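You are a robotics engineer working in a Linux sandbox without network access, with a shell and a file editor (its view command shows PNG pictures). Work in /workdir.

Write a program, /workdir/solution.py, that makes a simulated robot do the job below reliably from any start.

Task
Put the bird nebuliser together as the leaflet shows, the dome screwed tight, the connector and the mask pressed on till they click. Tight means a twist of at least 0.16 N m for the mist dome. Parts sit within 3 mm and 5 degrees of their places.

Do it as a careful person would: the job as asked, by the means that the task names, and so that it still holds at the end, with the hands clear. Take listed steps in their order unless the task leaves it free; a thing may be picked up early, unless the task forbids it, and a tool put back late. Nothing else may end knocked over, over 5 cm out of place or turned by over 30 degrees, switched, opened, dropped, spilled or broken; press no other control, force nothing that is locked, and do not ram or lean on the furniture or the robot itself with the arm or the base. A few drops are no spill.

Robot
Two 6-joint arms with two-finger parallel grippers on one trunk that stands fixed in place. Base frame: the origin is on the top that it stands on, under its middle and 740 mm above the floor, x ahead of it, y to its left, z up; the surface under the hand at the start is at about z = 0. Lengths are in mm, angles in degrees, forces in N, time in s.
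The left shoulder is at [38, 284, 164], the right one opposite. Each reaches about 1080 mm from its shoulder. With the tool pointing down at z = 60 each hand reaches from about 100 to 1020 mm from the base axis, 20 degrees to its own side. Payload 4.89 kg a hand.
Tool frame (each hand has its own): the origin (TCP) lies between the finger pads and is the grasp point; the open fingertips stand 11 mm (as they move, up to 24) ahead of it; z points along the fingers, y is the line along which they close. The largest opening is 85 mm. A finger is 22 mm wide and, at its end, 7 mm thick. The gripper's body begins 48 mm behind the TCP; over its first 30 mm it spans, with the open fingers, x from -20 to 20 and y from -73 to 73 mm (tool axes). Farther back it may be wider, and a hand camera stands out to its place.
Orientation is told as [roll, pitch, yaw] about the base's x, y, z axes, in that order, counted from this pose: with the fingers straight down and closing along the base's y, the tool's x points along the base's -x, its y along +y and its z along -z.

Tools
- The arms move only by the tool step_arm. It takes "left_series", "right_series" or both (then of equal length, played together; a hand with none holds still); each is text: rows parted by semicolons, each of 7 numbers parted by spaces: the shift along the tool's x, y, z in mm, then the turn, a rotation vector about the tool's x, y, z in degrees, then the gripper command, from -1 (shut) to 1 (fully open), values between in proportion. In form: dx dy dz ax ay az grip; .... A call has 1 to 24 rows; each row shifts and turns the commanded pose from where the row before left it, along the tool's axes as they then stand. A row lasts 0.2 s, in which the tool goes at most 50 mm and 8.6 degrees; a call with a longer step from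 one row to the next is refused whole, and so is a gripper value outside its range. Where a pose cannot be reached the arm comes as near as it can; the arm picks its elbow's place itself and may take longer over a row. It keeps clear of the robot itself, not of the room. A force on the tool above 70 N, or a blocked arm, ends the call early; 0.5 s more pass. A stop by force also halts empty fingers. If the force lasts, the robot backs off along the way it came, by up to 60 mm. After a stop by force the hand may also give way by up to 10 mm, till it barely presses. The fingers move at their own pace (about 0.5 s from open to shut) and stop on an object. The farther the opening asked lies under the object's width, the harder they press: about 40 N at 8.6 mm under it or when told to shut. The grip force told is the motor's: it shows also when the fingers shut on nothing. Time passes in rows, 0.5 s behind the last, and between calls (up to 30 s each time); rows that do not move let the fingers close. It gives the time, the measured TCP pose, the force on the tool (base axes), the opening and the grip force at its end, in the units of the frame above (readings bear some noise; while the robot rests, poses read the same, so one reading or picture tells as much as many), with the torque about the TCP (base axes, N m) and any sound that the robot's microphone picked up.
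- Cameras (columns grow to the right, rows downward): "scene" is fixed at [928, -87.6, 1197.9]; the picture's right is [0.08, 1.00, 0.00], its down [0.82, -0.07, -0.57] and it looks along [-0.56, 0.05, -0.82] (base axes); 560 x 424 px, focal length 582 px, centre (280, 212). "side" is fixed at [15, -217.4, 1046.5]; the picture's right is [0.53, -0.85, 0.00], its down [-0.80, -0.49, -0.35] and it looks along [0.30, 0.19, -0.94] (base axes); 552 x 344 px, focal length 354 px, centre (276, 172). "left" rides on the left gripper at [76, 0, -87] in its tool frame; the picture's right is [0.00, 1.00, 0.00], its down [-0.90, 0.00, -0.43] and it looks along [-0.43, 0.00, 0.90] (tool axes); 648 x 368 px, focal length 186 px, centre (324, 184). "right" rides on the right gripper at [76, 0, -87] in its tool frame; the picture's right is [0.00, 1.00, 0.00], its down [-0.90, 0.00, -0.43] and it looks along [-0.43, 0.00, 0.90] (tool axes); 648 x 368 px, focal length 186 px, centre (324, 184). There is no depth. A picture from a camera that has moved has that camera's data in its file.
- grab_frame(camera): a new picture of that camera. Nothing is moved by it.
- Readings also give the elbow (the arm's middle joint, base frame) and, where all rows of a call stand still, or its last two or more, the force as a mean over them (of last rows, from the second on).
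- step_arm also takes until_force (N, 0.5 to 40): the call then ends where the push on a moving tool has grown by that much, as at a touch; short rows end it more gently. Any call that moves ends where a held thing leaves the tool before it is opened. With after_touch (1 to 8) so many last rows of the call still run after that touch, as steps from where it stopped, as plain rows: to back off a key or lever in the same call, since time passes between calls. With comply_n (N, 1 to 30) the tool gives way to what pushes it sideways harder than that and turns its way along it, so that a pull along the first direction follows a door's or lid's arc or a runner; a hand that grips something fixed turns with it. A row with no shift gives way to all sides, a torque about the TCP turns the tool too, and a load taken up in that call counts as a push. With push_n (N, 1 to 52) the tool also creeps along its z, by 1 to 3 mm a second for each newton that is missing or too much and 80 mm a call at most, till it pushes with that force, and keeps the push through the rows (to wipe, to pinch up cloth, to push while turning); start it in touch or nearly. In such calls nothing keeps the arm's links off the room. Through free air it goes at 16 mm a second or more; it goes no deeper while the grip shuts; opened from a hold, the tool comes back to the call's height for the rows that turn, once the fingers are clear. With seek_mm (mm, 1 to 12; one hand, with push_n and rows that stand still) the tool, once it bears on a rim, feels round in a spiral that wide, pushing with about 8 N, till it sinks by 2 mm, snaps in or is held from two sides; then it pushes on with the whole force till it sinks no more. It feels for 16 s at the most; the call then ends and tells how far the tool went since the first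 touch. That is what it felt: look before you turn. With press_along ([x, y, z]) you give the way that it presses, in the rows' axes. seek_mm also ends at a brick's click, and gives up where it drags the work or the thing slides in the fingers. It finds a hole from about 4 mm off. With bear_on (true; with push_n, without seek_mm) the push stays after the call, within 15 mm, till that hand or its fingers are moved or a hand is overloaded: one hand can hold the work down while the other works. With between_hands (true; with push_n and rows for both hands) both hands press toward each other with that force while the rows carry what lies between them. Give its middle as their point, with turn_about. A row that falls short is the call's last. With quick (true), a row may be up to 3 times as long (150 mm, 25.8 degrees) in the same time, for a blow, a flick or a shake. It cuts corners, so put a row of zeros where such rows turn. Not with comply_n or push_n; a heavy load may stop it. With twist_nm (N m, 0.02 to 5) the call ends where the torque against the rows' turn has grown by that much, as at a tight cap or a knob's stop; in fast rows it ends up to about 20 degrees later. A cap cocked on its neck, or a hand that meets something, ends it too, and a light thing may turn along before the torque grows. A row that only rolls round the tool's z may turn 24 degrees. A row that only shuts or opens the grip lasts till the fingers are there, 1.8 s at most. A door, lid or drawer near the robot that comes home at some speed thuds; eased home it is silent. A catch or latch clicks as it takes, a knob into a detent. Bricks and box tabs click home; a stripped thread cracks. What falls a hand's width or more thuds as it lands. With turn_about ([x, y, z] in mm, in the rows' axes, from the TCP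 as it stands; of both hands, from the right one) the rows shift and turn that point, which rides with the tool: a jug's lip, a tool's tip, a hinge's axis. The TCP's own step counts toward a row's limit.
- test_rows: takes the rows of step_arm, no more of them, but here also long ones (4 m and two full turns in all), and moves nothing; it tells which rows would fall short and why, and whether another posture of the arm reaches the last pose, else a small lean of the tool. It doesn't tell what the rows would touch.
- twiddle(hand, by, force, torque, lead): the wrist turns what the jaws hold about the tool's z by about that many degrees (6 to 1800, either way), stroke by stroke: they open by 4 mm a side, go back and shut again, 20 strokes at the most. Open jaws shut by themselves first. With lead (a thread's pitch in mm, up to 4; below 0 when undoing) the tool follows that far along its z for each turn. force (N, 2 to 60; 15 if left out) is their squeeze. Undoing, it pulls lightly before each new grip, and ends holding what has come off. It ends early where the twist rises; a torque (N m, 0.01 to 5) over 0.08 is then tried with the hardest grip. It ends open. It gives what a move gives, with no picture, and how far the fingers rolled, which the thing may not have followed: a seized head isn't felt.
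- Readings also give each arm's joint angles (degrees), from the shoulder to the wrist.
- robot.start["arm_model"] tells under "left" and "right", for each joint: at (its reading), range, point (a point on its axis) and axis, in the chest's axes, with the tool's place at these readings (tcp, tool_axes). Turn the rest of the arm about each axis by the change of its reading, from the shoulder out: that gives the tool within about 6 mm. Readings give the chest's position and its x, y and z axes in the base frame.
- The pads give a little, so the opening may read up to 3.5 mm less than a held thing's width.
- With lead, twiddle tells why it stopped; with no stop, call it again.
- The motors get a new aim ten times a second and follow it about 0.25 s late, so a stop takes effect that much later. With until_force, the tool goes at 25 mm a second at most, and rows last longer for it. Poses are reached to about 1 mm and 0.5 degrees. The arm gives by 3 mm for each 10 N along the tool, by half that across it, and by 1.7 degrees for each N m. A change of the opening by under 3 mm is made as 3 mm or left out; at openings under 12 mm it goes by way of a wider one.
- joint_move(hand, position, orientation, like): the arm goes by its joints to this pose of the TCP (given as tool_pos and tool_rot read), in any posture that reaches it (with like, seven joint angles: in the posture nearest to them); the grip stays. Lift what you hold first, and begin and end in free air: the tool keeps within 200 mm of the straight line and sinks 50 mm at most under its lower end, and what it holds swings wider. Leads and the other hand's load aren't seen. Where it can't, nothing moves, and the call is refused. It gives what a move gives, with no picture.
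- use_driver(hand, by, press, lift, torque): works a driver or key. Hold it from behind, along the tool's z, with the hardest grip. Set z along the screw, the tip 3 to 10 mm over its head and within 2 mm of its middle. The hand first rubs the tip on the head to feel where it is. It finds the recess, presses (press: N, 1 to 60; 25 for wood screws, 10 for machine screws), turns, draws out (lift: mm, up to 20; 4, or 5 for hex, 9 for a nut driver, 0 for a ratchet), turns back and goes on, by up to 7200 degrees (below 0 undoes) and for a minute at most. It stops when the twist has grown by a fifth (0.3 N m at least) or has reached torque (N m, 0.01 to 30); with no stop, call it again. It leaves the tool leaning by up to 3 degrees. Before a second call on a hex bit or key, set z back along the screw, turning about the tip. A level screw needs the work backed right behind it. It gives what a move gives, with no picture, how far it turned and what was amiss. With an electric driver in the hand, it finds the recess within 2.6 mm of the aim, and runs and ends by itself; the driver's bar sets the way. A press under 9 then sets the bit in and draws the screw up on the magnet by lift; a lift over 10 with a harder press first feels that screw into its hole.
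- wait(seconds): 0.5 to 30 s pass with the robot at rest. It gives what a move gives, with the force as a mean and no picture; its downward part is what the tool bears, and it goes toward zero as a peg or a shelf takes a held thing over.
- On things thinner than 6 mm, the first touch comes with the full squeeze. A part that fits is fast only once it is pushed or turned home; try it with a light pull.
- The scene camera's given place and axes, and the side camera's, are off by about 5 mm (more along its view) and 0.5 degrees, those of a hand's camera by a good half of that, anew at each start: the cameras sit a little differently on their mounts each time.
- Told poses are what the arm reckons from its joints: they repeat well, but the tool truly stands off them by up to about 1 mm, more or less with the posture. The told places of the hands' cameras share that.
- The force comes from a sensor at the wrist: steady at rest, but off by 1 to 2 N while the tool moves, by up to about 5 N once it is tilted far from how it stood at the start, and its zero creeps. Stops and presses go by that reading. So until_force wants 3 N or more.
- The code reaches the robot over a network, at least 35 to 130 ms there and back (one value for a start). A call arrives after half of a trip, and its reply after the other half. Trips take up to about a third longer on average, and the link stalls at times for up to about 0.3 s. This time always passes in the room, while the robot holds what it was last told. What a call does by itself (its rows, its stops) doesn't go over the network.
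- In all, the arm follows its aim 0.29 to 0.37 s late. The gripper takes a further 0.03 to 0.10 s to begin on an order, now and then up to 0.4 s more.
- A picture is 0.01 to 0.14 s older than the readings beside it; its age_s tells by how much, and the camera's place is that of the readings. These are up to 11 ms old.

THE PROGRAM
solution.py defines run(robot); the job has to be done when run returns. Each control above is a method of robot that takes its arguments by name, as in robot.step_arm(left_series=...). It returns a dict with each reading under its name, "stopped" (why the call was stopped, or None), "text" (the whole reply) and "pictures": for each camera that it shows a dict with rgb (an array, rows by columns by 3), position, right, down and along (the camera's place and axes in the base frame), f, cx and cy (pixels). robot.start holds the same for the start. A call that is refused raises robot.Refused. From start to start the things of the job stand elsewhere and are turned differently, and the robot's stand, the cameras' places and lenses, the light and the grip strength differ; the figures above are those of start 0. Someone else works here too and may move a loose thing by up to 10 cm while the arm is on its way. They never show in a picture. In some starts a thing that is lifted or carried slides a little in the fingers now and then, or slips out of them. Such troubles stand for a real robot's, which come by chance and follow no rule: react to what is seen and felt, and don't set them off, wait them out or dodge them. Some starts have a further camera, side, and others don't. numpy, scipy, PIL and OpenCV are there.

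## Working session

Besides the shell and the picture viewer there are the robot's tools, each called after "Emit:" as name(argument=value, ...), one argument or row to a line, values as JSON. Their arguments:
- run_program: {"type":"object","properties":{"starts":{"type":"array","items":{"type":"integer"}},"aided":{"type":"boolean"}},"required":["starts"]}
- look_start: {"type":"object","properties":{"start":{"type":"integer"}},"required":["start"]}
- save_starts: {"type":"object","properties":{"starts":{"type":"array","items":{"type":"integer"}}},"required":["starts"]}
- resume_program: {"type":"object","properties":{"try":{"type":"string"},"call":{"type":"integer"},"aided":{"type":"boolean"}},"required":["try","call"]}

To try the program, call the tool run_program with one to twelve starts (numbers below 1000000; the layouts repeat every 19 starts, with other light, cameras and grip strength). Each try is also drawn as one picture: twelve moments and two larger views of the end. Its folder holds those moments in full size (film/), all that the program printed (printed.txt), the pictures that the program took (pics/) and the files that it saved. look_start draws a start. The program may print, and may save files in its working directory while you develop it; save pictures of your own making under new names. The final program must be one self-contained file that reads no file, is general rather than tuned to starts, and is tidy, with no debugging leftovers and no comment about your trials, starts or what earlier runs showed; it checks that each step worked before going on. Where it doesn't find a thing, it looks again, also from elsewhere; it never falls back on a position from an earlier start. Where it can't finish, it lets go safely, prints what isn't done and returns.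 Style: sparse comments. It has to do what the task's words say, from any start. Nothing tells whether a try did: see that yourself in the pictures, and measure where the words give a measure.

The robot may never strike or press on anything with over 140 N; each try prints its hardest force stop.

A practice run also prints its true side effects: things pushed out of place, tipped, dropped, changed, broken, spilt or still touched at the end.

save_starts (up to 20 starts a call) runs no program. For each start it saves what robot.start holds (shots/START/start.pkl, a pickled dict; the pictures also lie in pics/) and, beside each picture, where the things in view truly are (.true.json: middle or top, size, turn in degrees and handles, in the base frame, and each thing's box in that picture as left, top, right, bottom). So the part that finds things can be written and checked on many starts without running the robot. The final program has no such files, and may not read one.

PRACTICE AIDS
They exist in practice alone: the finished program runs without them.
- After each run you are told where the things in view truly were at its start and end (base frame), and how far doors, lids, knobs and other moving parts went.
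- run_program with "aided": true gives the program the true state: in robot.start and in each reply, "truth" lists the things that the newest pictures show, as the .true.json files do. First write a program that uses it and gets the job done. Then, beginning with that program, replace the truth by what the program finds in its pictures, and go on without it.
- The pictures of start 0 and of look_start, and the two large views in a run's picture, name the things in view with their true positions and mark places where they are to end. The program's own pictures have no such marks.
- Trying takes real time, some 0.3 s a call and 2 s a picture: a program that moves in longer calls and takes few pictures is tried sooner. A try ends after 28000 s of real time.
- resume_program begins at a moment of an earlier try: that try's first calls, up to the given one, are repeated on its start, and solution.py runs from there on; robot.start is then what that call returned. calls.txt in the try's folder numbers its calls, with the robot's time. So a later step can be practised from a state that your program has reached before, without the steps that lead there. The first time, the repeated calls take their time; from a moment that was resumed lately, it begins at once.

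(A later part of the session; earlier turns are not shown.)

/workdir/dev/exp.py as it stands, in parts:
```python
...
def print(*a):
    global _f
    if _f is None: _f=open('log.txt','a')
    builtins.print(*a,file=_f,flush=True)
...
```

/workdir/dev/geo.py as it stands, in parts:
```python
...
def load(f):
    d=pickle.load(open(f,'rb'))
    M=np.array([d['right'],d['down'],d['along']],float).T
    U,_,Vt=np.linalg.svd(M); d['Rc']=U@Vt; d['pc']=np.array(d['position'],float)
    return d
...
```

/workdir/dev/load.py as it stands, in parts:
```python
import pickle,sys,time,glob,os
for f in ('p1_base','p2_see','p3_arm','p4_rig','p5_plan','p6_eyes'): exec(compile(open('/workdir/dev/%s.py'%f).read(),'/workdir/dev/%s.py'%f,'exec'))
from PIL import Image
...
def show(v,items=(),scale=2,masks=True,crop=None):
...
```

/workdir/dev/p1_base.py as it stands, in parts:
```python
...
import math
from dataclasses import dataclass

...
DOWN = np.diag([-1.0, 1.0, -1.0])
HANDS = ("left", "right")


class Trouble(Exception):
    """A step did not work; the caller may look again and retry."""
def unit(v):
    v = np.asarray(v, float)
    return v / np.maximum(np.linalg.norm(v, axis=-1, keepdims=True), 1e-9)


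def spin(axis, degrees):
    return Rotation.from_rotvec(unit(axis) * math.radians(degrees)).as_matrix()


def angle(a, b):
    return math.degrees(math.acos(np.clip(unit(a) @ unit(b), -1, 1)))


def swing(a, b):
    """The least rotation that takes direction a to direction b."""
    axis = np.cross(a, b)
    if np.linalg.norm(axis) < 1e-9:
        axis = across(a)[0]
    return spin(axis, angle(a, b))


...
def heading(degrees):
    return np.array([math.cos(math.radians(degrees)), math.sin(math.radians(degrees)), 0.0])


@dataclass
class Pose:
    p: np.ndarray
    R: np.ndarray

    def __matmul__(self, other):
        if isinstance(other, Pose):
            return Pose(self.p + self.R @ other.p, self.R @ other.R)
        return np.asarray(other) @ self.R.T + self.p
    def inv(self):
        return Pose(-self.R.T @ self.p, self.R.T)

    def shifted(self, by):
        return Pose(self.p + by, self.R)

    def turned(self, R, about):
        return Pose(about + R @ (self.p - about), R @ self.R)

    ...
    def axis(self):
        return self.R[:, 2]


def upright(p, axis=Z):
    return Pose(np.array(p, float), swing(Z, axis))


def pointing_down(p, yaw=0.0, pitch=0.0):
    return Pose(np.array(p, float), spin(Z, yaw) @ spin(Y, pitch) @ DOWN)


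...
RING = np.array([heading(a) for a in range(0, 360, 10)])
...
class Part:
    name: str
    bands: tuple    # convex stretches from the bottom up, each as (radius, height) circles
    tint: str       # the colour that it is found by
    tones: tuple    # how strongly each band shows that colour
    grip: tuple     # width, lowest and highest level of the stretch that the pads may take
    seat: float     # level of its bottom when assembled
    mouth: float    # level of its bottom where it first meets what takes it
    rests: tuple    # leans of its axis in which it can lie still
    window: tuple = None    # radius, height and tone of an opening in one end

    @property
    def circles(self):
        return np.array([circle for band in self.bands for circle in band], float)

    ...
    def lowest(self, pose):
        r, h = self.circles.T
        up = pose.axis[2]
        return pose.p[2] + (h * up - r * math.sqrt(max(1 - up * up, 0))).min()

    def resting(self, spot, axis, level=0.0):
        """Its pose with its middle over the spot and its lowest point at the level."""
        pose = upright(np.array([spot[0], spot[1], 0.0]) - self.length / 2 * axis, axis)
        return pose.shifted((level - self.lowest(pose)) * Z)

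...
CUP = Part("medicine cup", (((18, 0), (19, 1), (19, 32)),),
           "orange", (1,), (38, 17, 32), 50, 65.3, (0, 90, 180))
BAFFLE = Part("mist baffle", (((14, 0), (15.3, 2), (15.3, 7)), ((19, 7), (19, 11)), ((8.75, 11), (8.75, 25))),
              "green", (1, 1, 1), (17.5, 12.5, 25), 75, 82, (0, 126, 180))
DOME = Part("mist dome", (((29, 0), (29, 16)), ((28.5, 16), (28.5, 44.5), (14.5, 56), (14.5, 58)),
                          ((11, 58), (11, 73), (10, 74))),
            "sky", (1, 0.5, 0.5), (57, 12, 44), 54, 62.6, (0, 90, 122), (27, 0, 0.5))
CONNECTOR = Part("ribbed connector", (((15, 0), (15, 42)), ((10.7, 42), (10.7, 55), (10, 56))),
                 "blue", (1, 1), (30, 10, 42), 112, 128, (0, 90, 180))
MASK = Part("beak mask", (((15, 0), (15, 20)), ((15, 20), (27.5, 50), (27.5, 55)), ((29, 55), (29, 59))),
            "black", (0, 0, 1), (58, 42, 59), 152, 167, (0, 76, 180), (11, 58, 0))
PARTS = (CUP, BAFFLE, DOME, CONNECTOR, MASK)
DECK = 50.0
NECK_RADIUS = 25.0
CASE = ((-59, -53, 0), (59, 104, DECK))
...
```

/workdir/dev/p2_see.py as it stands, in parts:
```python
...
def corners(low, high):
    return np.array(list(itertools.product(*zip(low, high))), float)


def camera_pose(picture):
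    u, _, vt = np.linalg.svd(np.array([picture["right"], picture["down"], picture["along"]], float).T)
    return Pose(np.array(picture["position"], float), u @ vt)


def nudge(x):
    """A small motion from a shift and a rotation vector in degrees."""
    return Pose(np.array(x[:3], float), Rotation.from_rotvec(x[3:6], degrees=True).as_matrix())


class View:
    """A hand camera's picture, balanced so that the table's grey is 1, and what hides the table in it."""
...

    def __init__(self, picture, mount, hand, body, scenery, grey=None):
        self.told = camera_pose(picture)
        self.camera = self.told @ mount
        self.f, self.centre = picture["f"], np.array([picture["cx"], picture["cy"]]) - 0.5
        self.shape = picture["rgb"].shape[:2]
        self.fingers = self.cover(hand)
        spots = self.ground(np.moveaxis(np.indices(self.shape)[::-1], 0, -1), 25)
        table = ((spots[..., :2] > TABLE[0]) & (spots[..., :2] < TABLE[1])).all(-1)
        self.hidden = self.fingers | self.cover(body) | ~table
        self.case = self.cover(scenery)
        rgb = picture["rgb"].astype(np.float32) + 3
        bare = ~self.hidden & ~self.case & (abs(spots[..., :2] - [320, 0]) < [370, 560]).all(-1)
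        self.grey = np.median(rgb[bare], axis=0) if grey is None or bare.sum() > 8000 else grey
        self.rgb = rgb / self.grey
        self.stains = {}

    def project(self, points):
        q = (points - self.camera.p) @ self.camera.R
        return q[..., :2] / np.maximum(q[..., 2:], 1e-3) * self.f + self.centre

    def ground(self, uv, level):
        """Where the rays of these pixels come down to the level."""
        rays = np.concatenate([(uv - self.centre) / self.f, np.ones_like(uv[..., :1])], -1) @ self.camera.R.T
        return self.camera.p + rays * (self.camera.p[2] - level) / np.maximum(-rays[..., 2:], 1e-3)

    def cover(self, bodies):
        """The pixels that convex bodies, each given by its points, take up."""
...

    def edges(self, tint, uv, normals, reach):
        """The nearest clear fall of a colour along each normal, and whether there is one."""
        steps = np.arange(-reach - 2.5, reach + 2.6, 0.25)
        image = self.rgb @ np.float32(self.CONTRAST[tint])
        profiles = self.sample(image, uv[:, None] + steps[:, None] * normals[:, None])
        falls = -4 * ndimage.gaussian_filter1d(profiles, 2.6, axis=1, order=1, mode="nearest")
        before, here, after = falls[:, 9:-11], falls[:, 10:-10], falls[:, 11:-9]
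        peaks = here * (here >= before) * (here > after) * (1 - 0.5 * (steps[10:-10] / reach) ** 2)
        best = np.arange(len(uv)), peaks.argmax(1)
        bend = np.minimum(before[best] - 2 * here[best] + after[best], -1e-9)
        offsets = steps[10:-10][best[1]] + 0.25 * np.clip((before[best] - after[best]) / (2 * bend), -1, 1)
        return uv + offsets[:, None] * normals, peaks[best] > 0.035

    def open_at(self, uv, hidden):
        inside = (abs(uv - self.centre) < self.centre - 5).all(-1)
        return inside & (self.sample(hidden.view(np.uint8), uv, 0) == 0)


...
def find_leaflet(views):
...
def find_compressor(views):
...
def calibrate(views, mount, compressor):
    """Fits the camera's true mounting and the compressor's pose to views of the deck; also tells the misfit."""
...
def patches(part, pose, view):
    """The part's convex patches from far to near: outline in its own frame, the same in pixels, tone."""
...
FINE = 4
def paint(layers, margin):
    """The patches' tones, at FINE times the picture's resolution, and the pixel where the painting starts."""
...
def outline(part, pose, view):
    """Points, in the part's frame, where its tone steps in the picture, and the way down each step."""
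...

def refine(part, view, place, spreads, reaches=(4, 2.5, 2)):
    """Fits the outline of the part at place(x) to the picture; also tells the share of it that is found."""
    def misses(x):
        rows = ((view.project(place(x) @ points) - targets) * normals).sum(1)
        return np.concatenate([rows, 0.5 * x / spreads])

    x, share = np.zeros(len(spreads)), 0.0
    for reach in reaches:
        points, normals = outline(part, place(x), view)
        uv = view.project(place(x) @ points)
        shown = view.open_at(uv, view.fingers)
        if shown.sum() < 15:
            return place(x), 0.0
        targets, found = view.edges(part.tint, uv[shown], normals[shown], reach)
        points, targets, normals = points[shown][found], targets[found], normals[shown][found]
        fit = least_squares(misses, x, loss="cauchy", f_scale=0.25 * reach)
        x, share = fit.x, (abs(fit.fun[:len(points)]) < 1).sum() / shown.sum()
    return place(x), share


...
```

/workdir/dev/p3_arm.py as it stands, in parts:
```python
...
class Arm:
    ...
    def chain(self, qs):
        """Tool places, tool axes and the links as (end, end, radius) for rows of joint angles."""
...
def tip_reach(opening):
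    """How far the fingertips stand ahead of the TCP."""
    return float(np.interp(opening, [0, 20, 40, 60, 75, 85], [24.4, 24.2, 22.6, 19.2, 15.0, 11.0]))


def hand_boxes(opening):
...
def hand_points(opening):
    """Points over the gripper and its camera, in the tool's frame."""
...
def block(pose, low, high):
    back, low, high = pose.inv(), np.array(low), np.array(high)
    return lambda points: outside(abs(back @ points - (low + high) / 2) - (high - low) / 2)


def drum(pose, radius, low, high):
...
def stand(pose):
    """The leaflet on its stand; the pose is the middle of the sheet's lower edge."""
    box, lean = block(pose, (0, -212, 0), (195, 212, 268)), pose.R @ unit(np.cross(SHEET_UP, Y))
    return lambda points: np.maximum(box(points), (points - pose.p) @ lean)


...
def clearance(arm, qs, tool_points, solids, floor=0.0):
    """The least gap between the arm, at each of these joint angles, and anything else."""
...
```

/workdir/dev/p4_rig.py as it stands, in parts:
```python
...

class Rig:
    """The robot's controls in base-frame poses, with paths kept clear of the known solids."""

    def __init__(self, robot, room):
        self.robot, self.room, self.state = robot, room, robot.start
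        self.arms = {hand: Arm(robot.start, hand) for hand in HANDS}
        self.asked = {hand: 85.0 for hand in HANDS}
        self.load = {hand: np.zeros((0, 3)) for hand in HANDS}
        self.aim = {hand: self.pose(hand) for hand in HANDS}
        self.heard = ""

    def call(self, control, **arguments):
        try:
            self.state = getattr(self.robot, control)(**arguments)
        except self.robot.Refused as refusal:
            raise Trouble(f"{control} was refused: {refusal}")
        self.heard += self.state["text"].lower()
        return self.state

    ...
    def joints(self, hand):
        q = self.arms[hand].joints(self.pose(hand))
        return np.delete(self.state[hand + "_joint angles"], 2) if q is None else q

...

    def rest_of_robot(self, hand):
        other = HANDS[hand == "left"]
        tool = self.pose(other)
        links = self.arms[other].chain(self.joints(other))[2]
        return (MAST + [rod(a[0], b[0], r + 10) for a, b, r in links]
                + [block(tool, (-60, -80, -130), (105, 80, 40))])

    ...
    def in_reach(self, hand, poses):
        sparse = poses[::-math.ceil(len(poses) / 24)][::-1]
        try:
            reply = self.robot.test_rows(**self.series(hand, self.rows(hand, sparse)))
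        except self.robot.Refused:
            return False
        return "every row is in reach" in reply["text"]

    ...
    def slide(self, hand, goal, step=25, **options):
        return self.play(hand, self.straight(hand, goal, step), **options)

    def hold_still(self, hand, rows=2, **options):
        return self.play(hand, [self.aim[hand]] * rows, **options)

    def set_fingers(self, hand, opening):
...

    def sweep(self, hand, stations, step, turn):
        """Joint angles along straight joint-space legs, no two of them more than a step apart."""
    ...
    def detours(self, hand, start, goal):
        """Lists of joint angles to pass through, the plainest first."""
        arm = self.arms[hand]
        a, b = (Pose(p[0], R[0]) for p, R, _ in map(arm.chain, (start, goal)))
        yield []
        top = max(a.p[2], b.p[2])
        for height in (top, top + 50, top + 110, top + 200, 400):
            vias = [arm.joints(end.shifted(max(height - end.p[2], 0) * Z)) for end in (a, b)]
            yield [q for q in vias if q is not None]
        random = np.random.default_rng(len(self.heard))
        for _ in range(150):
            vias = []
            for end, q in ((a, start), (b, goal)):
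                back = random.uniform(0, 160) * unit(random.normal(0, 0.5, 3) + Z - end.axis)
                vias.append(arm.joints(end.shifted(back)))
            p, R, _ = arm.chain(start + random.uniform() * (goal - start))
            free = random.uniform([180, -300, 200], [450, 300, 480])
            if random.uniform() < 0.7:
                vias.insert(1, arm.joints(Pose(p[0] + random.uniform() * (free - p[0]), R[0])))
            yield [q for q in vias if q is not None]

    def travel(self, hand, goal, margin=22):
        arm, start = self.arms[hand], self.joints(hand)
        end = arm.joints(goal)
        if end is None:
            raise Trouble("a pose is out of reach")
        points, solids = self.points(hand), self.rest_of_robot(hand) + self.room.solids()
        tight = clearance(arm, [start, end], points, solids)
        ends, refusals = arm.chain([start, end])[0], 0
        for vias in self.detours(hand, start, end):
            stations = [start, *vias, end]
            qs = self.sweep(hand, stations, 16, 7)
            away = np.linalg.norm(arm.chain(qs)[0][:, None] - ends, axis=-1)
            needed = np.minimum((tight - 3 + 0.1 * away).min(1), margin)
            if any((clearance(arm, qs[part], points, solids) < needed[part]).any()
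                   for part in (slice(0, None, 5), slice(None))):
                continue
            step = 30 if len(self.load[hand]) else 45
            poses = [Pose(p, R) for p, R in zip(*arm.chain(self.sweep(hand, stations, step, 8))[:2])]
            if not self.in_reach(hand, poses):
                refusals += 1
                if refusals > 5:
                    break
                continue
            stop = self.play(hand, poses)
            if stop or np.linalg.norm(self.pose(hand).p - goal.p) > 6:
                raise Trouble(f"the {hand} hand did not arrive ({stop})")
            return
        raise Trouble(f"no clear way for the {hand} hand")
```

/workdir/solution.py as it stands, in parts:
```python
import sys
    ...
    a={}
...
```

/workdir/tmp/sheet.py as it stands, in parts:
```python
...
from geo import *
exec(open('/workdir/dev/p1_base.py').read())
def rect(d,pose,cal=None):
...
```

```bash
cd /workdir; python3 - <<'E'
s=open('dev/p1_base.py').read()
s=s.replace('''    grip: tuple     # width, lowest and highest level of the stretch that the pads may take
''','''    grips: tuple    # width, lowest and highest level of stretches for the pads; the first one seats it
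''')
s=s.replace('"orange", (1,), (38, 17, 32),','"orange", (1,), ((38, 17, 32), (38, 0, 32)),')
s=s.replace('(17.5, 12.5, 25), 75','((17.5, 12.5, 25), (38, 0, 11)), 75')
s=s.replace('(57, 12, 44), 54','((57, 12, 44),), 54')
s=s.replace('(30, 10, 42), 112','((30, 10, 42),), 112')
s=s.replace('(58, 42, 59), 152','((58, 42, 59), (30, 0, 18)), 152')
s=s.replace('HANDS = ("left", "right")\n','HANDS = ("left", "right")\nSIDE = {"left": 1, "right": -1}\nOTHER = {"left": "right", "right": "left"}\n')
open('dev/p1_base.py','w').write(s)

s=open('dev/p2_see.py').read()
a=s.index('def refine(')
s=s[:a]+'''def refine(part, views, place, spreads, reaches=(5, 3, 2, 2)):
    """Fits the outline of the part at place(x) to the pictures; also tells the share of it that is found."""
    def misses(x):
        pose = place(x)
        rows = [((view.project(pose @ points) - targets) * normals).sum(1) for view, points, targets, normals in pairs]
        return np.concatenate(rows + [0.5 * x / spreads])

    x, share = np.zeros(len(spreads)), 0.0
    for reach in reaches:
        pose, pairs, count = place(x), [], 0
        for view in views:
            if view.faces(part.middle(pose)):
                points, normals = outline(part, pose, view)
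                uv = view.project(pose @ points)
                targets, found = view.edges(part.tint, uv, normals, reach)
                shown = view.open_at(uv, view.fingers)
                found &= shown
                count += shown.sum()
                pairs.append((view, points[found], targets[found], normals[found]))
        if count < 15:
            return pose, 0.0
        fit = least_squares(misses, x, loss="cauchy", f_scale=0.25 * reach, ftol=1e-4)
        x, share = fit.x, (abs(fit.fun[:-len(x)]) < 1).sum() / count
    return place(x), share


def likeness(part, pose, view, slack=0.0):
    """How well the picture shows the part, the share of it in sight, and the shift in pixels that helps most."""
    if not view.faces(part.middle(pose)):
        return 0.0, 0.0, np.zeros(2)
    layers = patches(part, pose, view)
    size = np.ptp(np.concatenate([uv for _, uv, _ in layers]), axis=0).max()
    rim, play = math.ceil(0.14 * size), math.ceil(slack * size)
    image, origin = paint(layers, rim)
    model = cv2.resize(image, None, fx=1 / FINE, fy=1 / FINE, interpolation=cv2.INTER_AREA)
    around = np.float32(cv2.distanceTransform(np.uint8(model == 0), cv2.DIST_L2, 3) <= rim)
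    stain, known = (cv2.warpAffine(layer, np.float32(np.c_[np.eye(2), play - origin]),
                                   tuple(np.add(model.shape[::-1], 2 * play).tolist()), flags=cv2.INTER_NEAREST)
                    for layer in view.evidence(part.tint))
    both, drawn, seen = (cv2.matchTemplate(a, b, cv2.TM_CCORR)
                         for a, b in ((stain, model), (known, model ** 2), (stain ** 2, around)))
    whole = (model ** 2).sum() + 1
    scores = 2 * both / (drawn + seen + 0.3 * (whole - drawn) + 3)
    best = np.unravel_index(scores.argmax(), scores.shape)
    return float(scores[best]), float(drawn[best] / whole), np.array(best)[::-1] - play


def agreement(part, pose, views, slack=0.0):
    scores, shares = np.array([likeness(part, pose, view, slack)[:2] for view in views]).T
    return scores @ shares / max(shares.sum(), 0.5)


def blobs(part, view):
    """The middles of the stains that are of about the part's size."""
    _, _, stats, centres = cv2.connectedComponentsWithStats(np.uint8(view.evidence(part.tint)[0] > 0.35))
    areas = stats[1:, cv2.CC_STAT_AREA]
    depths = (view.ground(centres[1:], 25) - view.camera.p) @ view.camera.axis
    shares = areas * (depths / view.f) ** 2 / (2 * part.radius * part.length)
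    return centres[1:][(shares > 0.06) & (shares < 6) & (areas > 12)]


def sightings(part, view, compressor):
    """Resting poses of the part that the picture may show, as (likeness, pose)."""
    focus = np.mean([h for band, tone in zip(part.bands, part.tones) if tone for _, h in band]) * Z
    case = block(compressor, *CASE)
    for uv in blobs(part, view):
        on_deck = case(view.ground(uv, DECK + 15) * [1, 1, 0]) < 1
        for level, lean in itertools.product((0, DECK)[:1 + on_deck], part.rests):
            for yaw in range(0, 360 if lean % 180 else 1, 20):
                pose = part.resting(Z, spin(heading(yaw), lean) @ Z, level)
                height = (pose @ focus)[2]
                pose = pose.shifted(view.ground(uv, height) - pose @ focus)
                score, _, shift = likeness(part, pose, view, 0.3)
                pose = pose.shifted(view.ground(uv + shift, height) - pose @ focus)
                if score > 0.45 and (case(part.middle(pose) * [1, 1, 0]) < 3) == (level > 0):
                    yield score, pose


def settle(part, pose, views):
    """The resting pose, near this one, that fits the pictures' edges best, and how good it is."""
    middle = part.middle(pose)
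    pose, share = refine(part, views, lambda x: pose.turned(spin(Z, x[2]), middle).shifted([x[0], x[1], 0]),
                         np.array([20, 20, 30]))
    return agreement(part, pose, views) * (0.6 + 0.4 * share), pose


def identify(part, views, compressor):
    """The resting pose of the part that explains the pictures best, as (score, pose)."""
    guesses = [(agreement(part, pose, views, 0.08), pose) for view in views
               for _, pose in sightings(part, view, compressor)]
    tried, best = [], (0.0, None)
    for score, pose in sorted(guesses, key=lambda guess: -guess[0]):
        alike = [angle(pose.axis, other.axis) for other in tried if abs(pose.axis[2] - other.axis[2]) < 0.1
                 and np.linalg.norm(part.middle(pose) - part.middle(other)) < 20]
        if score > max(0.45, best[0] - 0.1) and len(alike) < 3 and min(alike, default=90) > 35:
            tried.append(pose)
            score, pose = settle(part, pose, views)
            best = max(best, (score + 0.01 * pose.axis[2], pose), key=lambda option: option[0])
    return best
'''
s=s.replace('''        self.rgb = rgb / self.grey
        self.stains = {}
''','''        self.rgb = rgb / self.grey
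        self.stains, self.evidences = {}, {}
''')
s=s.replace('''    def __init__(self, picture, mount, hand, body, scenery, grey=None):''','''    def __init__(self, picture, mount, hand, body, scenery, grey):''')
s=s.replace('''        self.case = self.cover(scenery)
''','''        self.case = self.cover(scenery)
        self.collar = np.zeros(self.shape, bool)
''')
s=s.replace('''    def ground(self, uv, level):''','''    def faces(self, point):
        near = (point - self.camera.p) @ self.camera.axis < 65
        return not near and (abs(self.project(point) - self.centre) < self.centre + 10).all()

    def ground(self, uv, level):''')
s=s.replace('''    def edges(self, tint, uv''','''    def evidence(self, tint):
        """The stain where it can be a loose part's, and where its absence tells something."""
        if tint not in self.evidences:
            free = ~(self.hidden | self.collar & (tint == "blue"))
            stain = self.stain(tint) * free
            self.evidences[tint] = np.float32(stain), np.float32(free & (~self.case | (stain > 0.3)))
        return self.evidences[tint]

    def edges(self, tint, uv''')
open('dev/p2_see.py','w').write(s)

s=open('dev/p4_rig.py').read()
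s=s.replace('''class Rig:''','''PARKED = {hand: pointing_down([400, 520 * SIDE[hand], 380]) for hand in HANDS}


class Rig:''')
s=s.replace('''        self.heard = ""
''','''        self.clicks = 0
        self.random = np.random.default_rng(0)
''')
s=s.replace('''        self.heard += self.state["text"].lower()
''','''        self.clicks += any(sound in str(self.state.get("heard")) for sound in ("snap", "click"))
''')
s=s.replace('''    def rest_of_robot(self, hand):
        other = HANDS[hand == "left"]
        tool = self.pose(other)
        links = self.arms[other].chain(self.joints(other))[2]
''','''    def rest_of_robot(self, hand, parked=True):
        arm = self.arms[OTHER[hand]]
        tool = PARKED[OTHER[hand]] if parked else self.pose(OTHER[hand])
        links = arm.chain(arm.joints(tool) if parked else self.joints(OTHER[hand]))[2]
''')
s=s.replace('''        random = np.random.default_rng(len(self.heard))
''','''        random = self.random
''')
a=s.index('    def travel(')
s=s[:a]+'''    def routes(self, hand, start, goal, points, step):
        """Lists of poses that lead from the joint angles to the goal with room to spare."""
        arm = self.arms[hand]
        end = arm.joints(goal)
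        if end is None:
            return
        solids = self.rest_of_robot(hand, parked=False) + self.room.solids()
        tight, ends = clearance(arm, [start, end], points, solids), arm.chain([start, end])[0]
        for vias in self.detours(hand, start, end):
            stations = [start, *vias, end]
            qs = self.sweep(hand, stations, 16, 7)
            away = np.linalg.norm(arm.chain(qs)[0][:, None] - ends, axis=-1)
            needed = np.minimum((tight - 3 + 0.1 * away).min(1), 22)
            if all((clearance(arm, qs[some], points, solids) >= needed[some]).all()
                   for some in (slice(0, None, 5), slice(None))):
                yield [Pose(p, R) for p, R in zip(*arm.chain(self.sweep(hand, stations, step, 8))[:2])]

    def travel(self, hand, goal):
        """Goes to the goal if there is a clear way, and tells whether there was."""
        step = 30 if len(self.load[hand]) else 45
        for poses in itertools.islice(self.routes(hand, self.joints(hand), goal, self.points(hand), step), 5):
            if self.in_reach(hand, poses):
                stop = self.play(hand, poses)
                if stop or np.linalg.norm(self.pose(hand).p - goal.p) > 6:
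                    raise Trouble(f"the {hand} hand did not arrive ({stop})")
                return True
        return False

    def park(self, hand):
        if np.linalg.norm(self.pose(hand).p - PARKED[hand].p) > 10 and not self.travel(hand, PARKED[hand]):
            raise Trouble(f"the {hand} hand has no clear way back")
'''
open('dev/p4_rig.py','w').write(s)
E
cat > dev/p5_plan.py <<'E'

# ---------------------------------------------------------------- choosing grips

class Room:
    """What is known of the table: the compressor, the leaflet and the parts."""

    def __init__(self):
        self.unit = None
        self.leaflet = None
        self.loose = {}
        self.fitted = {}

    def solids(self, without=None):
        solids = [block(ORIGIN, (690, -700, 0), (900, 700, 120))]
        solids.append(stand(self.leaflet) if self.leaflet else block(ORIGIN, (330, -500, 0), (800, 500, 268)))
        if self.unit:
            solids += [block(self.unit, *CASE), drum(self.unit, NECK_RADIUS, 0, CUP.mouth),
                       block(self.unit, (-12, -75, 0), (12, 126, 6))]
        for part, pose in {**self.loose, **self.fitted}.items():
            if part is not without:
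                solids += drums(part, pose)
        return solids

    def top(self):
        """The level of the highest thing on the compressor."""
        return max([CUP.mouth] + [pose.p[2] + part.length for part, pose in self.fitted.items()])


def drums(part, pose, wider_than=0):
    return [drum(pose, max(band)[0], band[0][1], band[-1][1]) for band in part.bands if 2 * max(band)[0] > wider_than]


@dataclass
class Move:
    """A way to take a part and to put it down again, on its seat or in the open."""
    score: float
    hand: str
    grasp: Pose
    width: float
    release: Pose = None
    seats: bool = False


SLACK = 16
BACK_OFF = 55


def grasps(part, pose, grips, tilts):
    """Tool poses that take the part across its axis, each with the width there."""
    if abs(pose.axis[2]) > 0.95:
        lines = [unit(np.cross(pose.axis, heading(a))) for a in range(0, 360, 15)]
    else:
        lines = [s * unit(np.cross(Z, pose.axis)) for s in (1, -1)]
    for width, low, high in grips:
        fingers, wider = hand_points(width), drums(part, pose, width + 2)
        for y, tilt in itertools.product(lines, tilts):
            z = spin(y, tilt) @ unit(np.cross(y, np.cross(y, Z)))
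            cos = -z @ pose.axis
            bite = min((high - low) / 3, 12)
            inset = bite * abs(cos) + 11 * math.sqrt(max(1 - cos * cos, 0))
            point = pose @ ((low + inset if cos > 0.45 else high - inset if cos < -0.45 else (low + high) / 2) * Z)
            bite = min(bite, (point[2] - part.lowest(pose) - 3.5 - 11 * math.hypot(z[0], z[1])) / -z[2])
            tool = Pose(point - (tip_reach(width) - bite) * z, np.stack([np.cross(y, z), y, z], 1))
            if bite >= 2 and all(solid(tool @ fingers).min() > 0.5 for solid in wider):
                yield tool, width


class Planner:
    def __init__(self, rig, room):
        self.rig, self.room = rig, room

    def room_at(self, hand, tool, width, solids):
        """The gap left as the hand opens or shuts at this pose, backs off or lifts."""
        arm = self.rig.arms[hand]
        qs = [arm.joints(p) for p in (tool, tool.shifted(-BACK_OFF / 2 * tool.axis),
                                      tool.shifted(-BACK_OFF * tool.axis), tool.shifted(BACK_OFF * Z))]
        if any(q is None for q in qs) or tool.axis[2] > -0.42:
            return -1.0
        return clearance(arm, qs, hand_points(min(width + SLACK, 85)), solids, floor=-8).min()

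    def strain(self, hand, tool):
        q = self.rig.arms[hand].joints(tool)
        return abs(q[5]) / 60 + abs(q[4] - 90) / 30 + abs(q[2] - 110) / 30

    def roomiest(self, hand, tools, width, solids):
        """The best of these poses to let go at, as (score, pose)."""
        gaps = [(self.room_at(hand, tool, width, solids), tool) for tool in tools]
        return max([(min(gap, 30) / 3 - self.strain(hand, tool), tool) for gap, tool in gaps if gap > 1],
                   key=lambda option: option[0], default=(0.0, None))

    def around_seat(self, hand, part):
        return self.rig.rest_of_robot(hand) + [lambda p, s=s: s(p) + 6 for s in self.room.solids(part)]

    def seating(self, hand, part, held, width):
        tools = [Pose(self.room.unit.p + part.seat * Z, spin(Z, a)) @ held.inv() for a in range(0, 360, 15)]
        return self.roomiest(hand, tools, width, self.around_seat(hand, part))

    def landing(self, hand, part, held, width, spot, awkward=lambda pose: False):
        """The best pose to set the held part down at the spot, as upright as the grip allows."""
        solids = self.rig.rest_of_robot(hand) + self.room.solids(part)
        level = math.degrees(math.atan2(held.axis[0], -held.axis[2]))
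        for lean in (0, 10, 25)[:2 + (part.length < 2 * part.radius)] + part.rests[1:]:
            tools = []
            for yaw, pitch in itertools.product(range(0, 360, 30), {level + lean, level - lean}):
                tool = pointing_down(0 * Z, yaw, pitch)
                goal = part.resting(spot, (tool @ held).axis)
                if tool.axis[2] < -0.42 and not (lean > 45 and awkward(goal)):
                    tool = tool.shifted(goal.p - (tool @ held).p)
                    tools.append(tool.shifted(max(2 - (tool @ hand_points(width))[:, 2].min(), 0) * Z))
            score, tool = self.roomiest(hand, tools, width, solids)
            if tool:
                return score - lean / 8, tool
        return 0.0, None

    def options(self, part, pose, grips, tilts, max_lean):
        """Clear grips on the part, with no place yet to put it."""
        for hand in HANDS:
            solids = self.rig.rest_of_robot(hand) + self.room.solids(part)
            for tool, width in grasps(part, pose, grips, tilts):
                gap = self.room_at(hand, tool, width, solids) if angle(tool.axis, -pose.axis) <= max_lean else -1
                if gap > 3:
                    score = min(gap, 14) - self.strain(hand, tool) - angle(tool.axis, -Z) ** 2 / 450
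                    yield Move(score, hand, tool, width)

    def completed(self, moves, pose, find_release):
        """Those moves for which there is a place to let go, the best first."""
        releases, complete = {}, []
        for move in moves:
            held = move.grasp.inv() @ pose
            key = move.hand, move.width, round(50 * held.axis[0]), round(50 * held.axis[2])
            if key not in releases:
                releases[key] = find_release(move.hand, held, move.width)
            score, move.release = releases[key]
            if move.release:
                tilt = angle(move.release.axis, -Z)
                move.score += score - tilt ** 2 / 450 - 2 * (tilt > 3)
                complete.append(move)
        return sorted(complete, key=lambda move: -move.score)

    def direct(self, part, pose):
        """Moves that take the part straight to its seat."""
        tilts = (0, -12, 12, -25, 25) if abs(pose.axis[2]) > 0.95 else range(-60, 61, 5)
        moves = self.completed(self.options(part, pose, part.grips[:1], tilts, 61), pose,
                               lambda hand, held, width: self.seating(hand, part, held, width))
        return [replace(move, seats=True) for move in moves]

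    def free_spots(self, part, near):
        grid = np.array([(x, y, 30.0) for x in range(140, 480, 20) for y in range(-400, 401, 20)])
        bases = [rod(b * [1, 1, 0], b, 150) for b in (arm.base * arm.flip for arm in self.rig.arms.values())]
        free = np.min([solid(grid) for solid in self.room.solids(part) + MAST + bases], axis=0)
        score = np.minimum(free, 120) - 0.1 * np.linalg.norm(grid - near, axis=1)
        spots = []
        for i in np.argsort(-score):
            if free[i] > part.length / 2 + 20 and all(np.linalg.norm(grid[i] - s) > 90 for s in spots):
                spots.append(grid[i])
        return spots[:4]

    def staged(self, part, pose):
        """Moves that set the part down in the open, and more nearly upright where they can."""
        def awkward(goal):
            key = tuple(np.round(np.append(goal.p, 20 * goal.axis)))
            if key not in known:
                known[key] = not any(self.options(part, goal, part.grips, (-45, 45), angle(goal.axis, Z) - 40))
            return known[key]

        tilts = (0, -20, 20, -45, 45) if abs(pose.axis[2]) > 0.95 else range(-55, 56, 10)
        options, known = list(self.options(part, pose, part.grips, tilts, 180)), {}
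        for spot in self.free_spots(part, pose.p):
            yield from self.completed([replace(move) for move in options], pose,
                                      lambda hand, held, width: self.landing(hand, part, held, width, spot, awkward))[:6]
E
sed -i 's/from dataclasses import dataclass/from dataclasses import dataclass, replace/' dev/p1_base.py
cat > dev/p6_eyes.py <<'E'

# ---------------------------------------------------------------- looking

BALL = unit(corners((-1, -1, -1), (1, 1, 1)).tolist() + [s * e for e in np.eye(3) for s in (1, -1)])
STATIONS = ((380, 200, 380, -15), (290, 200, 400, 10), (400, 470, 380, 0), (520, 300, 420, -5), (230, 170, 330, 25))


class Eyes:
    """Takes the hands' pictures and keeps the room up to date with them."""

    def __init__(self, rig, room):
        self.rig, self.room = rig, room
        self.lens = {hand: rig.pose(hand).inv() @ camera_pose(rig.state["pictures"][hand]) for hand in HANDS}
        self.mount = {hand: ORIGIN for hand in HANDS}
        self.grey = {hand: None for hand in HANDS}

    def view(self, hand, picture):
        rig, room = self.rig, self.room
        tool = camera_pose(picture) @ self.lens[hand].inv()
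        boxes = [((-20, -38, -104), (20, 38, -57))] + hand_boxes(rig.opening(hand))[4:]
        body = [corners((-52, -52, 0), (52, 52, 85)), corners((-112, -33, 80), (79, 33, 106)),
                np.concatenate([end + 26 * BALL for end in ([0, 0, 100], [-225, 0, 1100])]),
                rig.pose(OTHER[hand]) @ corners((-55, -75, -130), (100, 75, 25))]
        for side in HANDS:
            links = rig.arms[side].chain(rig.joints(side))[2][:5 if side == hand else 8]
            body += [np.concatenate([a + 1.2 * r * BALL, b + 1.2 * r * BALL]) for a, b, r in links]
        if room.leaflet:
            body.append(room.leaflet @ np.array([(x, y, z) for x, z in ((-3, 0), (150, 272), (198, 0))
                                                 for y in (-214, 214)]))
        scenery = [pose @ part.points() for part, pose in room.fitted.items()]
        if room.unit:
            scenery += [room.unit @ corners(*CASE), room.unit @ np.concatenate([26 * RING + h * Z for h in (50, 66)])]
        view = View(picture, self.mount[hand], [tool @ corners(*box) for box in boxes], body, scenery, self.grey[hand])
        view.tool, self.grey[hand] = tool, view.grey
        return view

    def look(self, hand):
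        self.rig.call("wait", seconds=0.5)
        return self.view(hand, self.rig.robot.grab_frame(camera=hand)["pictures"][hand])

    def overlook(self):
        """Pairs of pictures from high above the table, from one station after another."""
        for x, y, z, pitch in STATIONS:
            hands = sorted(HANDS, key=lambda hand: SIDE[hand] * self.rig.pose(hand).p[1])
            yield [self.look(hand) for hand in hands
                   if self.rig.travel(hand, pointing_down([x, SIDE[hand] * y, z], 0, pitch))]

    def viewpoints(self, hand, target, distance, pitches, earlier, part):
        """Tool poses that show the target ahead of the fingers, unlike the earlier ones; the best first."""
        arm, lens, start = self.rig.arms[hand], self.lens[hand], self.rig.joints(hand)
        solids, points = self.rig.rest_of_robot(hand) + self.room.solids(part), hand_points(85)
        ray, found = lens.R @ unit([0, -0.24, 1]), []
        for yaw, pitch, far in itertools.product(range(0, 360, 30), pitches, (1, 1.3, 1.7)):
            R = pointing_down(Z, yaw, pitch).R
            tool = Pose(target - R @ (far * distance * ray + lens.p), R)
            q = arm.joints(tool)
            if q is None or (tool @ points)[:, 2].min() < 85 or clearance(arm, q, points, solids + self.room.solids()) < 22:
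                continue
            sight = np.linspace(tool @ lens.p, target + 18 * RING[::9], 30)[:-2]
            clear = np.min([solid(sight).min(0) for solid in solids], axis=0) > 0
            turns = [np.degrees(Rotation.from_matrix(R.T @ other.R).magnitude()) for other in earlier]
            found.append((6 * clear.mean() + min(turns + [75]) / 15 - 4 * far - pitches.index(pitch) / 2
                          - abs(q - start).max() / 80 - abs(q[5]) / 120, tool))
        return [tool for _, tool in sorted(found, key=lambda option: -option[0])]

    def inspect(self, hand, target, distance, pitches, part=None, views=()):
        """One more close picture of the target, from a new side."""
        self.rig.park(OTHER[hand])
        if self.rig.asked[hand] < 85:
            self.rig.set_fingers(hand, 85)
        for tool in self.viewpoints(hand, target, distance, pitches, [view.tool for view in views], part)[:8]:
            if self.rig.travel(hand, tool):
                return self.look(hand)
        raise Trouble(f"the {hand} hand finds no place to look from")

    def review(self, views, sure):
        """Notes where the pictures show loose parts, and tells which ones they show."""
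        seen = []
        for part in PARTS:
            if part not in self.room.fitted:
                dome = self.room.fitted.get(DOME) or self.room.loose.get(DOME)
                for view in views if part is CONNECTOR and dome else ():
                    view.collar = view.cover([dome @ np.concatenate([32 * RING + h * Z for h in (-3, 19)])])
                score, pose = identify(part, views, self.room.unit)
                if score > sure:
                    self.room.loose[part] = pose
                    seen.append(part)
        return seen

    def find_furniture(self):
        views = []
        for pair in self.overlook():
            views += pair
            if len(views) > 2:
                self.room.leaflet, self.room.unit = find_leaflet(views), find_compressor(views)
                if self.room.leaflet and self.room.unit:
                    return
        raise Trouble("the compressor or the leaflet is not to be seen")

    def find_neck(self, hand):
        """Calibrates the hand's camera on the deck, and tells where this arm has the compressor."""
        views = []
        for pitches in [(0, 15, -15), (0, 15, -15), (-25, 30, 0), (30, -25, 0)] * 2:
            views.append(self.inspect(hand, self.room.unit @ [0, 28, DECK], 160, pitches, views=views[-3:]))
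            if len(views) >= 4:
                mount, compressor, share = calibrate(views, ORIGIN, self.room.unit)
                if share > 0.8:
                    self.mount[hand], self.room.unit = mount, compressor
                    return compressor.p
        raise Trouble(f"the {hand} camera does not make out the compressor")

    def search(self):
        """Looks over the whole table until every part is accounted for."""
        views = []
        for pair in self.overlook():
            views += pair
            if len(views) > 2:
                self.review(views[-4:], 0.55)
                if all(part in self.room.loose or part in self.room.fitted for part in PARTS):
                    return

    def locate(self, part):
        """The loose part's pose, from close by."""
        for _ in range(4):
            if part not in self.room.loose:
                self.search()
            if part not in self.room.loose:
                break
            target, views = part.middle(self.room.loose[part]), []
            hand = min(HANDS, key=lambda h: np.linalg.norm(self.rig.pose(h).p - target) / 4 - SIDE[h] * target[1])
            for _ in range(2):
                views.append(self.inspect(hand, target, 190, (-22, 40, 10), part, views))
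            del self.room.loose[part]
            if part in self.review(views, 0.7) and np.linalg.norm(part.middle(self.room.loose[part]) - target) < 50:
                return self.room.loose[part]
        raise Trouble(f"the {part.name} is not to be seen")
E
cat > dev/p7_job.py <<'E'

# ---------------------------------------------------------------- the job

@dataclass
class Hold:
    hand: str
    part: Part
    pose: Pose      # of the part, in the tool's frame
    width: float


class Job:
    def __init__(self, robot):
        self.room = Room()
        self.rig = Rig(robot, self.room)
        self.eyes = Eyes(self.rig, self.room)
        self.planner = Planner(self.rig, self.room)
        self.neck = {}
        self.hold = None
        self.done = []

    def prepare(self):
        for hand in HANDS:
            at = self.rig.pose(hand)
            self.rig.slide(hand, at.shifted(max(390 - at.p[2], 0) * Z), step=45)
        self.eyes.find_furniture()
        for hand in HANDS:
            self.neck[hand] = self.eyes.find_neck(hand)
        self.eyes.search()

    def keep(self, hold):
        self.hold = hold
        self.rig.load[hold.hand] = hold.pose @ hold.part.points()

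    def level(self):
        """How high the bottom of the held part is."""
        return (self.rig.pose(self.hold.hand) @ self.hold.pose).p[2] - self.neck[self.hold.hand][2]

    def gripping(self):
        return -5 < self.rig.opening(self.hold.hand) - self.hold.width < 3

    def reach_for(self, part, pose):
        """Brings a hand to just short of a grip on the part."""
        rig = self.rig
        for move in itertools.chain(self.planner.direct(part, pose)[:8], self.planner.staged(part, pose)):
            rig.park(OTHER[move.hand])
            rig.asked[move.hand] = min(move.width + SLACK, 85)
            if (rig.travel(move.hand, move.grasp.shifted(-BACK_OFF * move.grasp.axis))
                    and rig.in_reach(move.hand, [move.grasp, move.grasp.shifted(BACK_OFF * Z)])):
                return move
        raise Trouble(f"no hand can get at the {part.name}")

    def follow(self, part, hand, grasp, limit):
        """Looks at the part once more, and moves the grip with it if it is still about there."""
        before = self.room.loose[part]
        view = self.eyes.look(hand)
        score, pose = settle(part, before, [view])
        shift = np.linalg.norm(part.middle(pose) - part.middle(before))
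        if score < 0.6 or shift > limit or angle(pose.axis, before.axis) > 15:
            self.eyes.review([view], 0.7)
            raise Trouble(f"the {part.name} is not where it was")
        self.room.loose[part] = pose
        turn = swing(before.axis, pose.axis)
        return grasp.turned(turn, before.p).shifted(pose.p - before.p)

    def take(self, part):
        rig = self.rig
        move = self.reach_for(part, self.eyes.locate(part))
        hand = move.hand
        try:
            grasp = self.follow(part, hand, move.grasp, 8)
            rig.slide(hand, grasp.shifted(-45 * grasp.axis))
            if rig.slide(hand, grasp, step=5, until_force=6):
                raise Trouble(f"the fingers met something on their way to the {part.name}")
            grasp = self.follow(part, hand, grasp, 4)
            if np.linalg.norm(grasp.p - rig.pose(hand).p) > 1.5:
                rig.slide(hand, grasp)
        except Trouble:
            self.back_off(hand)
            raise
        rig.set_fingers(hand, 0)
        held = rig.pose(hand).inv() @ self.room.loose[part]
        # The pads centre the part between them and square it up.
        middle = part.middle(held)
        held = held.turned(swing(held.axis, held.axis * [1, 0, 1]), middle).shifted(-middle[1] * Y)
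        self.keep(Hold(hand, part, held, move.width))
        if not self.gripping():
            self.let_go()
            raise Trouble(f"the fingers missed the {part.name}")
        del self.room.loose[part]
        self.check(rig.slide(hand, rig.pose(hand).shifted(BACK_OFF * Z), step=15))
        return move

    def check(self, stop=None):
        if stop or not self.gripping():
            raise Trouble(f"the {self.hold.part.name} is not carried as planned ({stop})")

    def carry(self, goal):
        if not self.rig.travel(self.hold.hand, goal):
            raise Trouble(f"no clear way with the {self.hold.part.name}")
        self.check()

    def look_at_hold(self):
        """Measures where the part now sits in the fingers, and tells how far its bottom has moved."""
        hold, view = self.hold, self.eyes.look(self.hold.hand)
        self.check()
        pose, share = in_hand(hold.part, hold.pose, view)
        if share < 0.5:
            raise Trouble(f"the {hold.part.name} is not to be made out in the fingers")
        self.keep(replace(hold, pose=pose))
        return np.linalg.norm(pose.p - hold.pose.p)

    def back_off(self, hand):
        at = self.rig.pose(hand)
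        self.rig.slide(hand, at.shifted(-BACK_OFF * at.axis), step=12)

    def let_go(self):
        hand = self.hold.hand
        self.rig.set_fingers(hand, max(self.hold.width, self.rig.opening(hand)) + SLACK)
        self.hold, self.rig.load[hand] = None, np.zeros((0, 3))
        self.back_off(hand)

    def set_down(self, release=None):
        """Puts the held part on a free spot of the table."""
        rig, hold = self.rig, self.hold
        spots = self.planner.free_spots(hold.part, rig.pose(hold.hand).p)
        releases = (self.planner.landing(hold.hand, hold.part, hold.pose, hold.width, spot)[1] for spot in spots)
        for release in itertools.chain([release], releases):
            if release and rig.travel(hold.hand, release.shifted(35 * Z)):
                self.check()
                rig.slide(hold.hand, release.shifted(-4 * Z), step=4, until_force=5)
                self.room.loose[hold.part] = rig.pose(hold.hand) @ hold.pose
                return self.let_go()
        raise Trouble(f"no place to put the {hold.part.name} down")

    def over_seat(self, tool, level):
        """This tool pose, changed just so much that the held part stands on the neck's axis at the level."""
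        part = tool @ self.hold.pose
        return tool.turned(swing(part.axis, Z), part.p).shifted(self.neck[self.hold.hand] + level * Z - part.p)

    def line_up(self, release):
        rig, hand, part = self.rig, self.hold.hand, self.hold.part
        hover = self.room.top() + 16
        for _ in range(4):
            self.carry(self.over_seat(release, hover))
            moved = self.look_at_hold()
            release = self.over_seat(release, part.seat)
            if moved < 3:
                self.check(rig.slide(hand, self.over_seat(release, hover - 8), step=8))
                return release
            if self.planner.room_at(hand, release, self.hold.width, self.planner.around_seat(hand, part)) < -1:
                break
        raise Trouble(f"the {part.name} has shifted in the fingers")

    def press(self, force, **options):
        hand = self.hold.hand
        down = (self.rig.pose(hand).R.T @ -Z).tolist()
        self.rig.hold_still(hand, 3, push_n=force, press_along=down, **options)
        self.rig.aim[hand] = self.rig.pose(hand)

    def insert(self, release):
        """Lowers the held part into or onto what takes it, feeling for the way in, and lets it go."""
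        rig, hand, part = self.rig, self.hold.hand, self.hold.part
        inside = part.mouth + 1.5 if part is DOME else part.seat + 4
        for _ in range(3):
            release = self.line_up(release)
            rig.slide(hand, release.shifted(-3 * Z), step=3, until_force=5)
            self.check()
            if self.level() > inside:
                self.press(12, seek_mm=4)
                self.check()
            if self.level() <= inside:
                self.room.fitted[part] = upright(self.room.unit.p + self.level() * Z)
                return self.let_go()
            self.check(rig.slide(hand, rig.pose(hand).shifted((self.room.top() + 16 - self.level()) * Z), step=8))
        raise Trouble(f"the {part.name} does not go in")

    def from_above(self, hand, level, width, turns=(0,)):
        """Brings the hand, pointing down, to just over this level on the neck's axis."""
        self.rig.park(OTHER[hand])
        solids, found = self.rig.rest_of_robot(hand) + replace(self.room, fitted={}).solids(), []
        for yaw in range(0, 360, 30):
            tools = [pointing_down(self.neck[hand] + level * Z, yaw + turn) for turn in turns]
            gap = min(self.planner.room_at(hand, tool, width, solids) for tool in tools)
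            if gap > 3:
                found.append((max(self.planner.strain(hand, tool) for tool in tools) - min(gap, 15), yaw, tools[0]))
        for _, _, tool in sorted(found)[:4]:
            if self.rig.travel(hand, tool.shifted(max(self.room.top() + 45 - level, 20) * Z)):
                return tool
        raise Trouble("no way to come at the neck from above")

    def screw(self, hand):
        rig = self.rig
        rig.asked[hand] = 75
        tool = self.from_above(hand, self.room.fitted[DOME].p[2] + 37, 59, (0, -45, -90))
        if rig.slide(hand, tool, step=5, until_force=8):
            self.back_off(hand)
            raise Trouble("the fingers met the dome")
        tight = 0
        for _ in range(6):
            reply = rig.call("twiddle", hand=hand, by=1260, force=20, torque=0.35, lead=3)
            rig.aim[hand], rig.asked[hand] = rig.pose(hand), 75
            tight = tight + 1 if "torque asked" in str(reply["stopped"]) else 0
            if tight == 2:
                break
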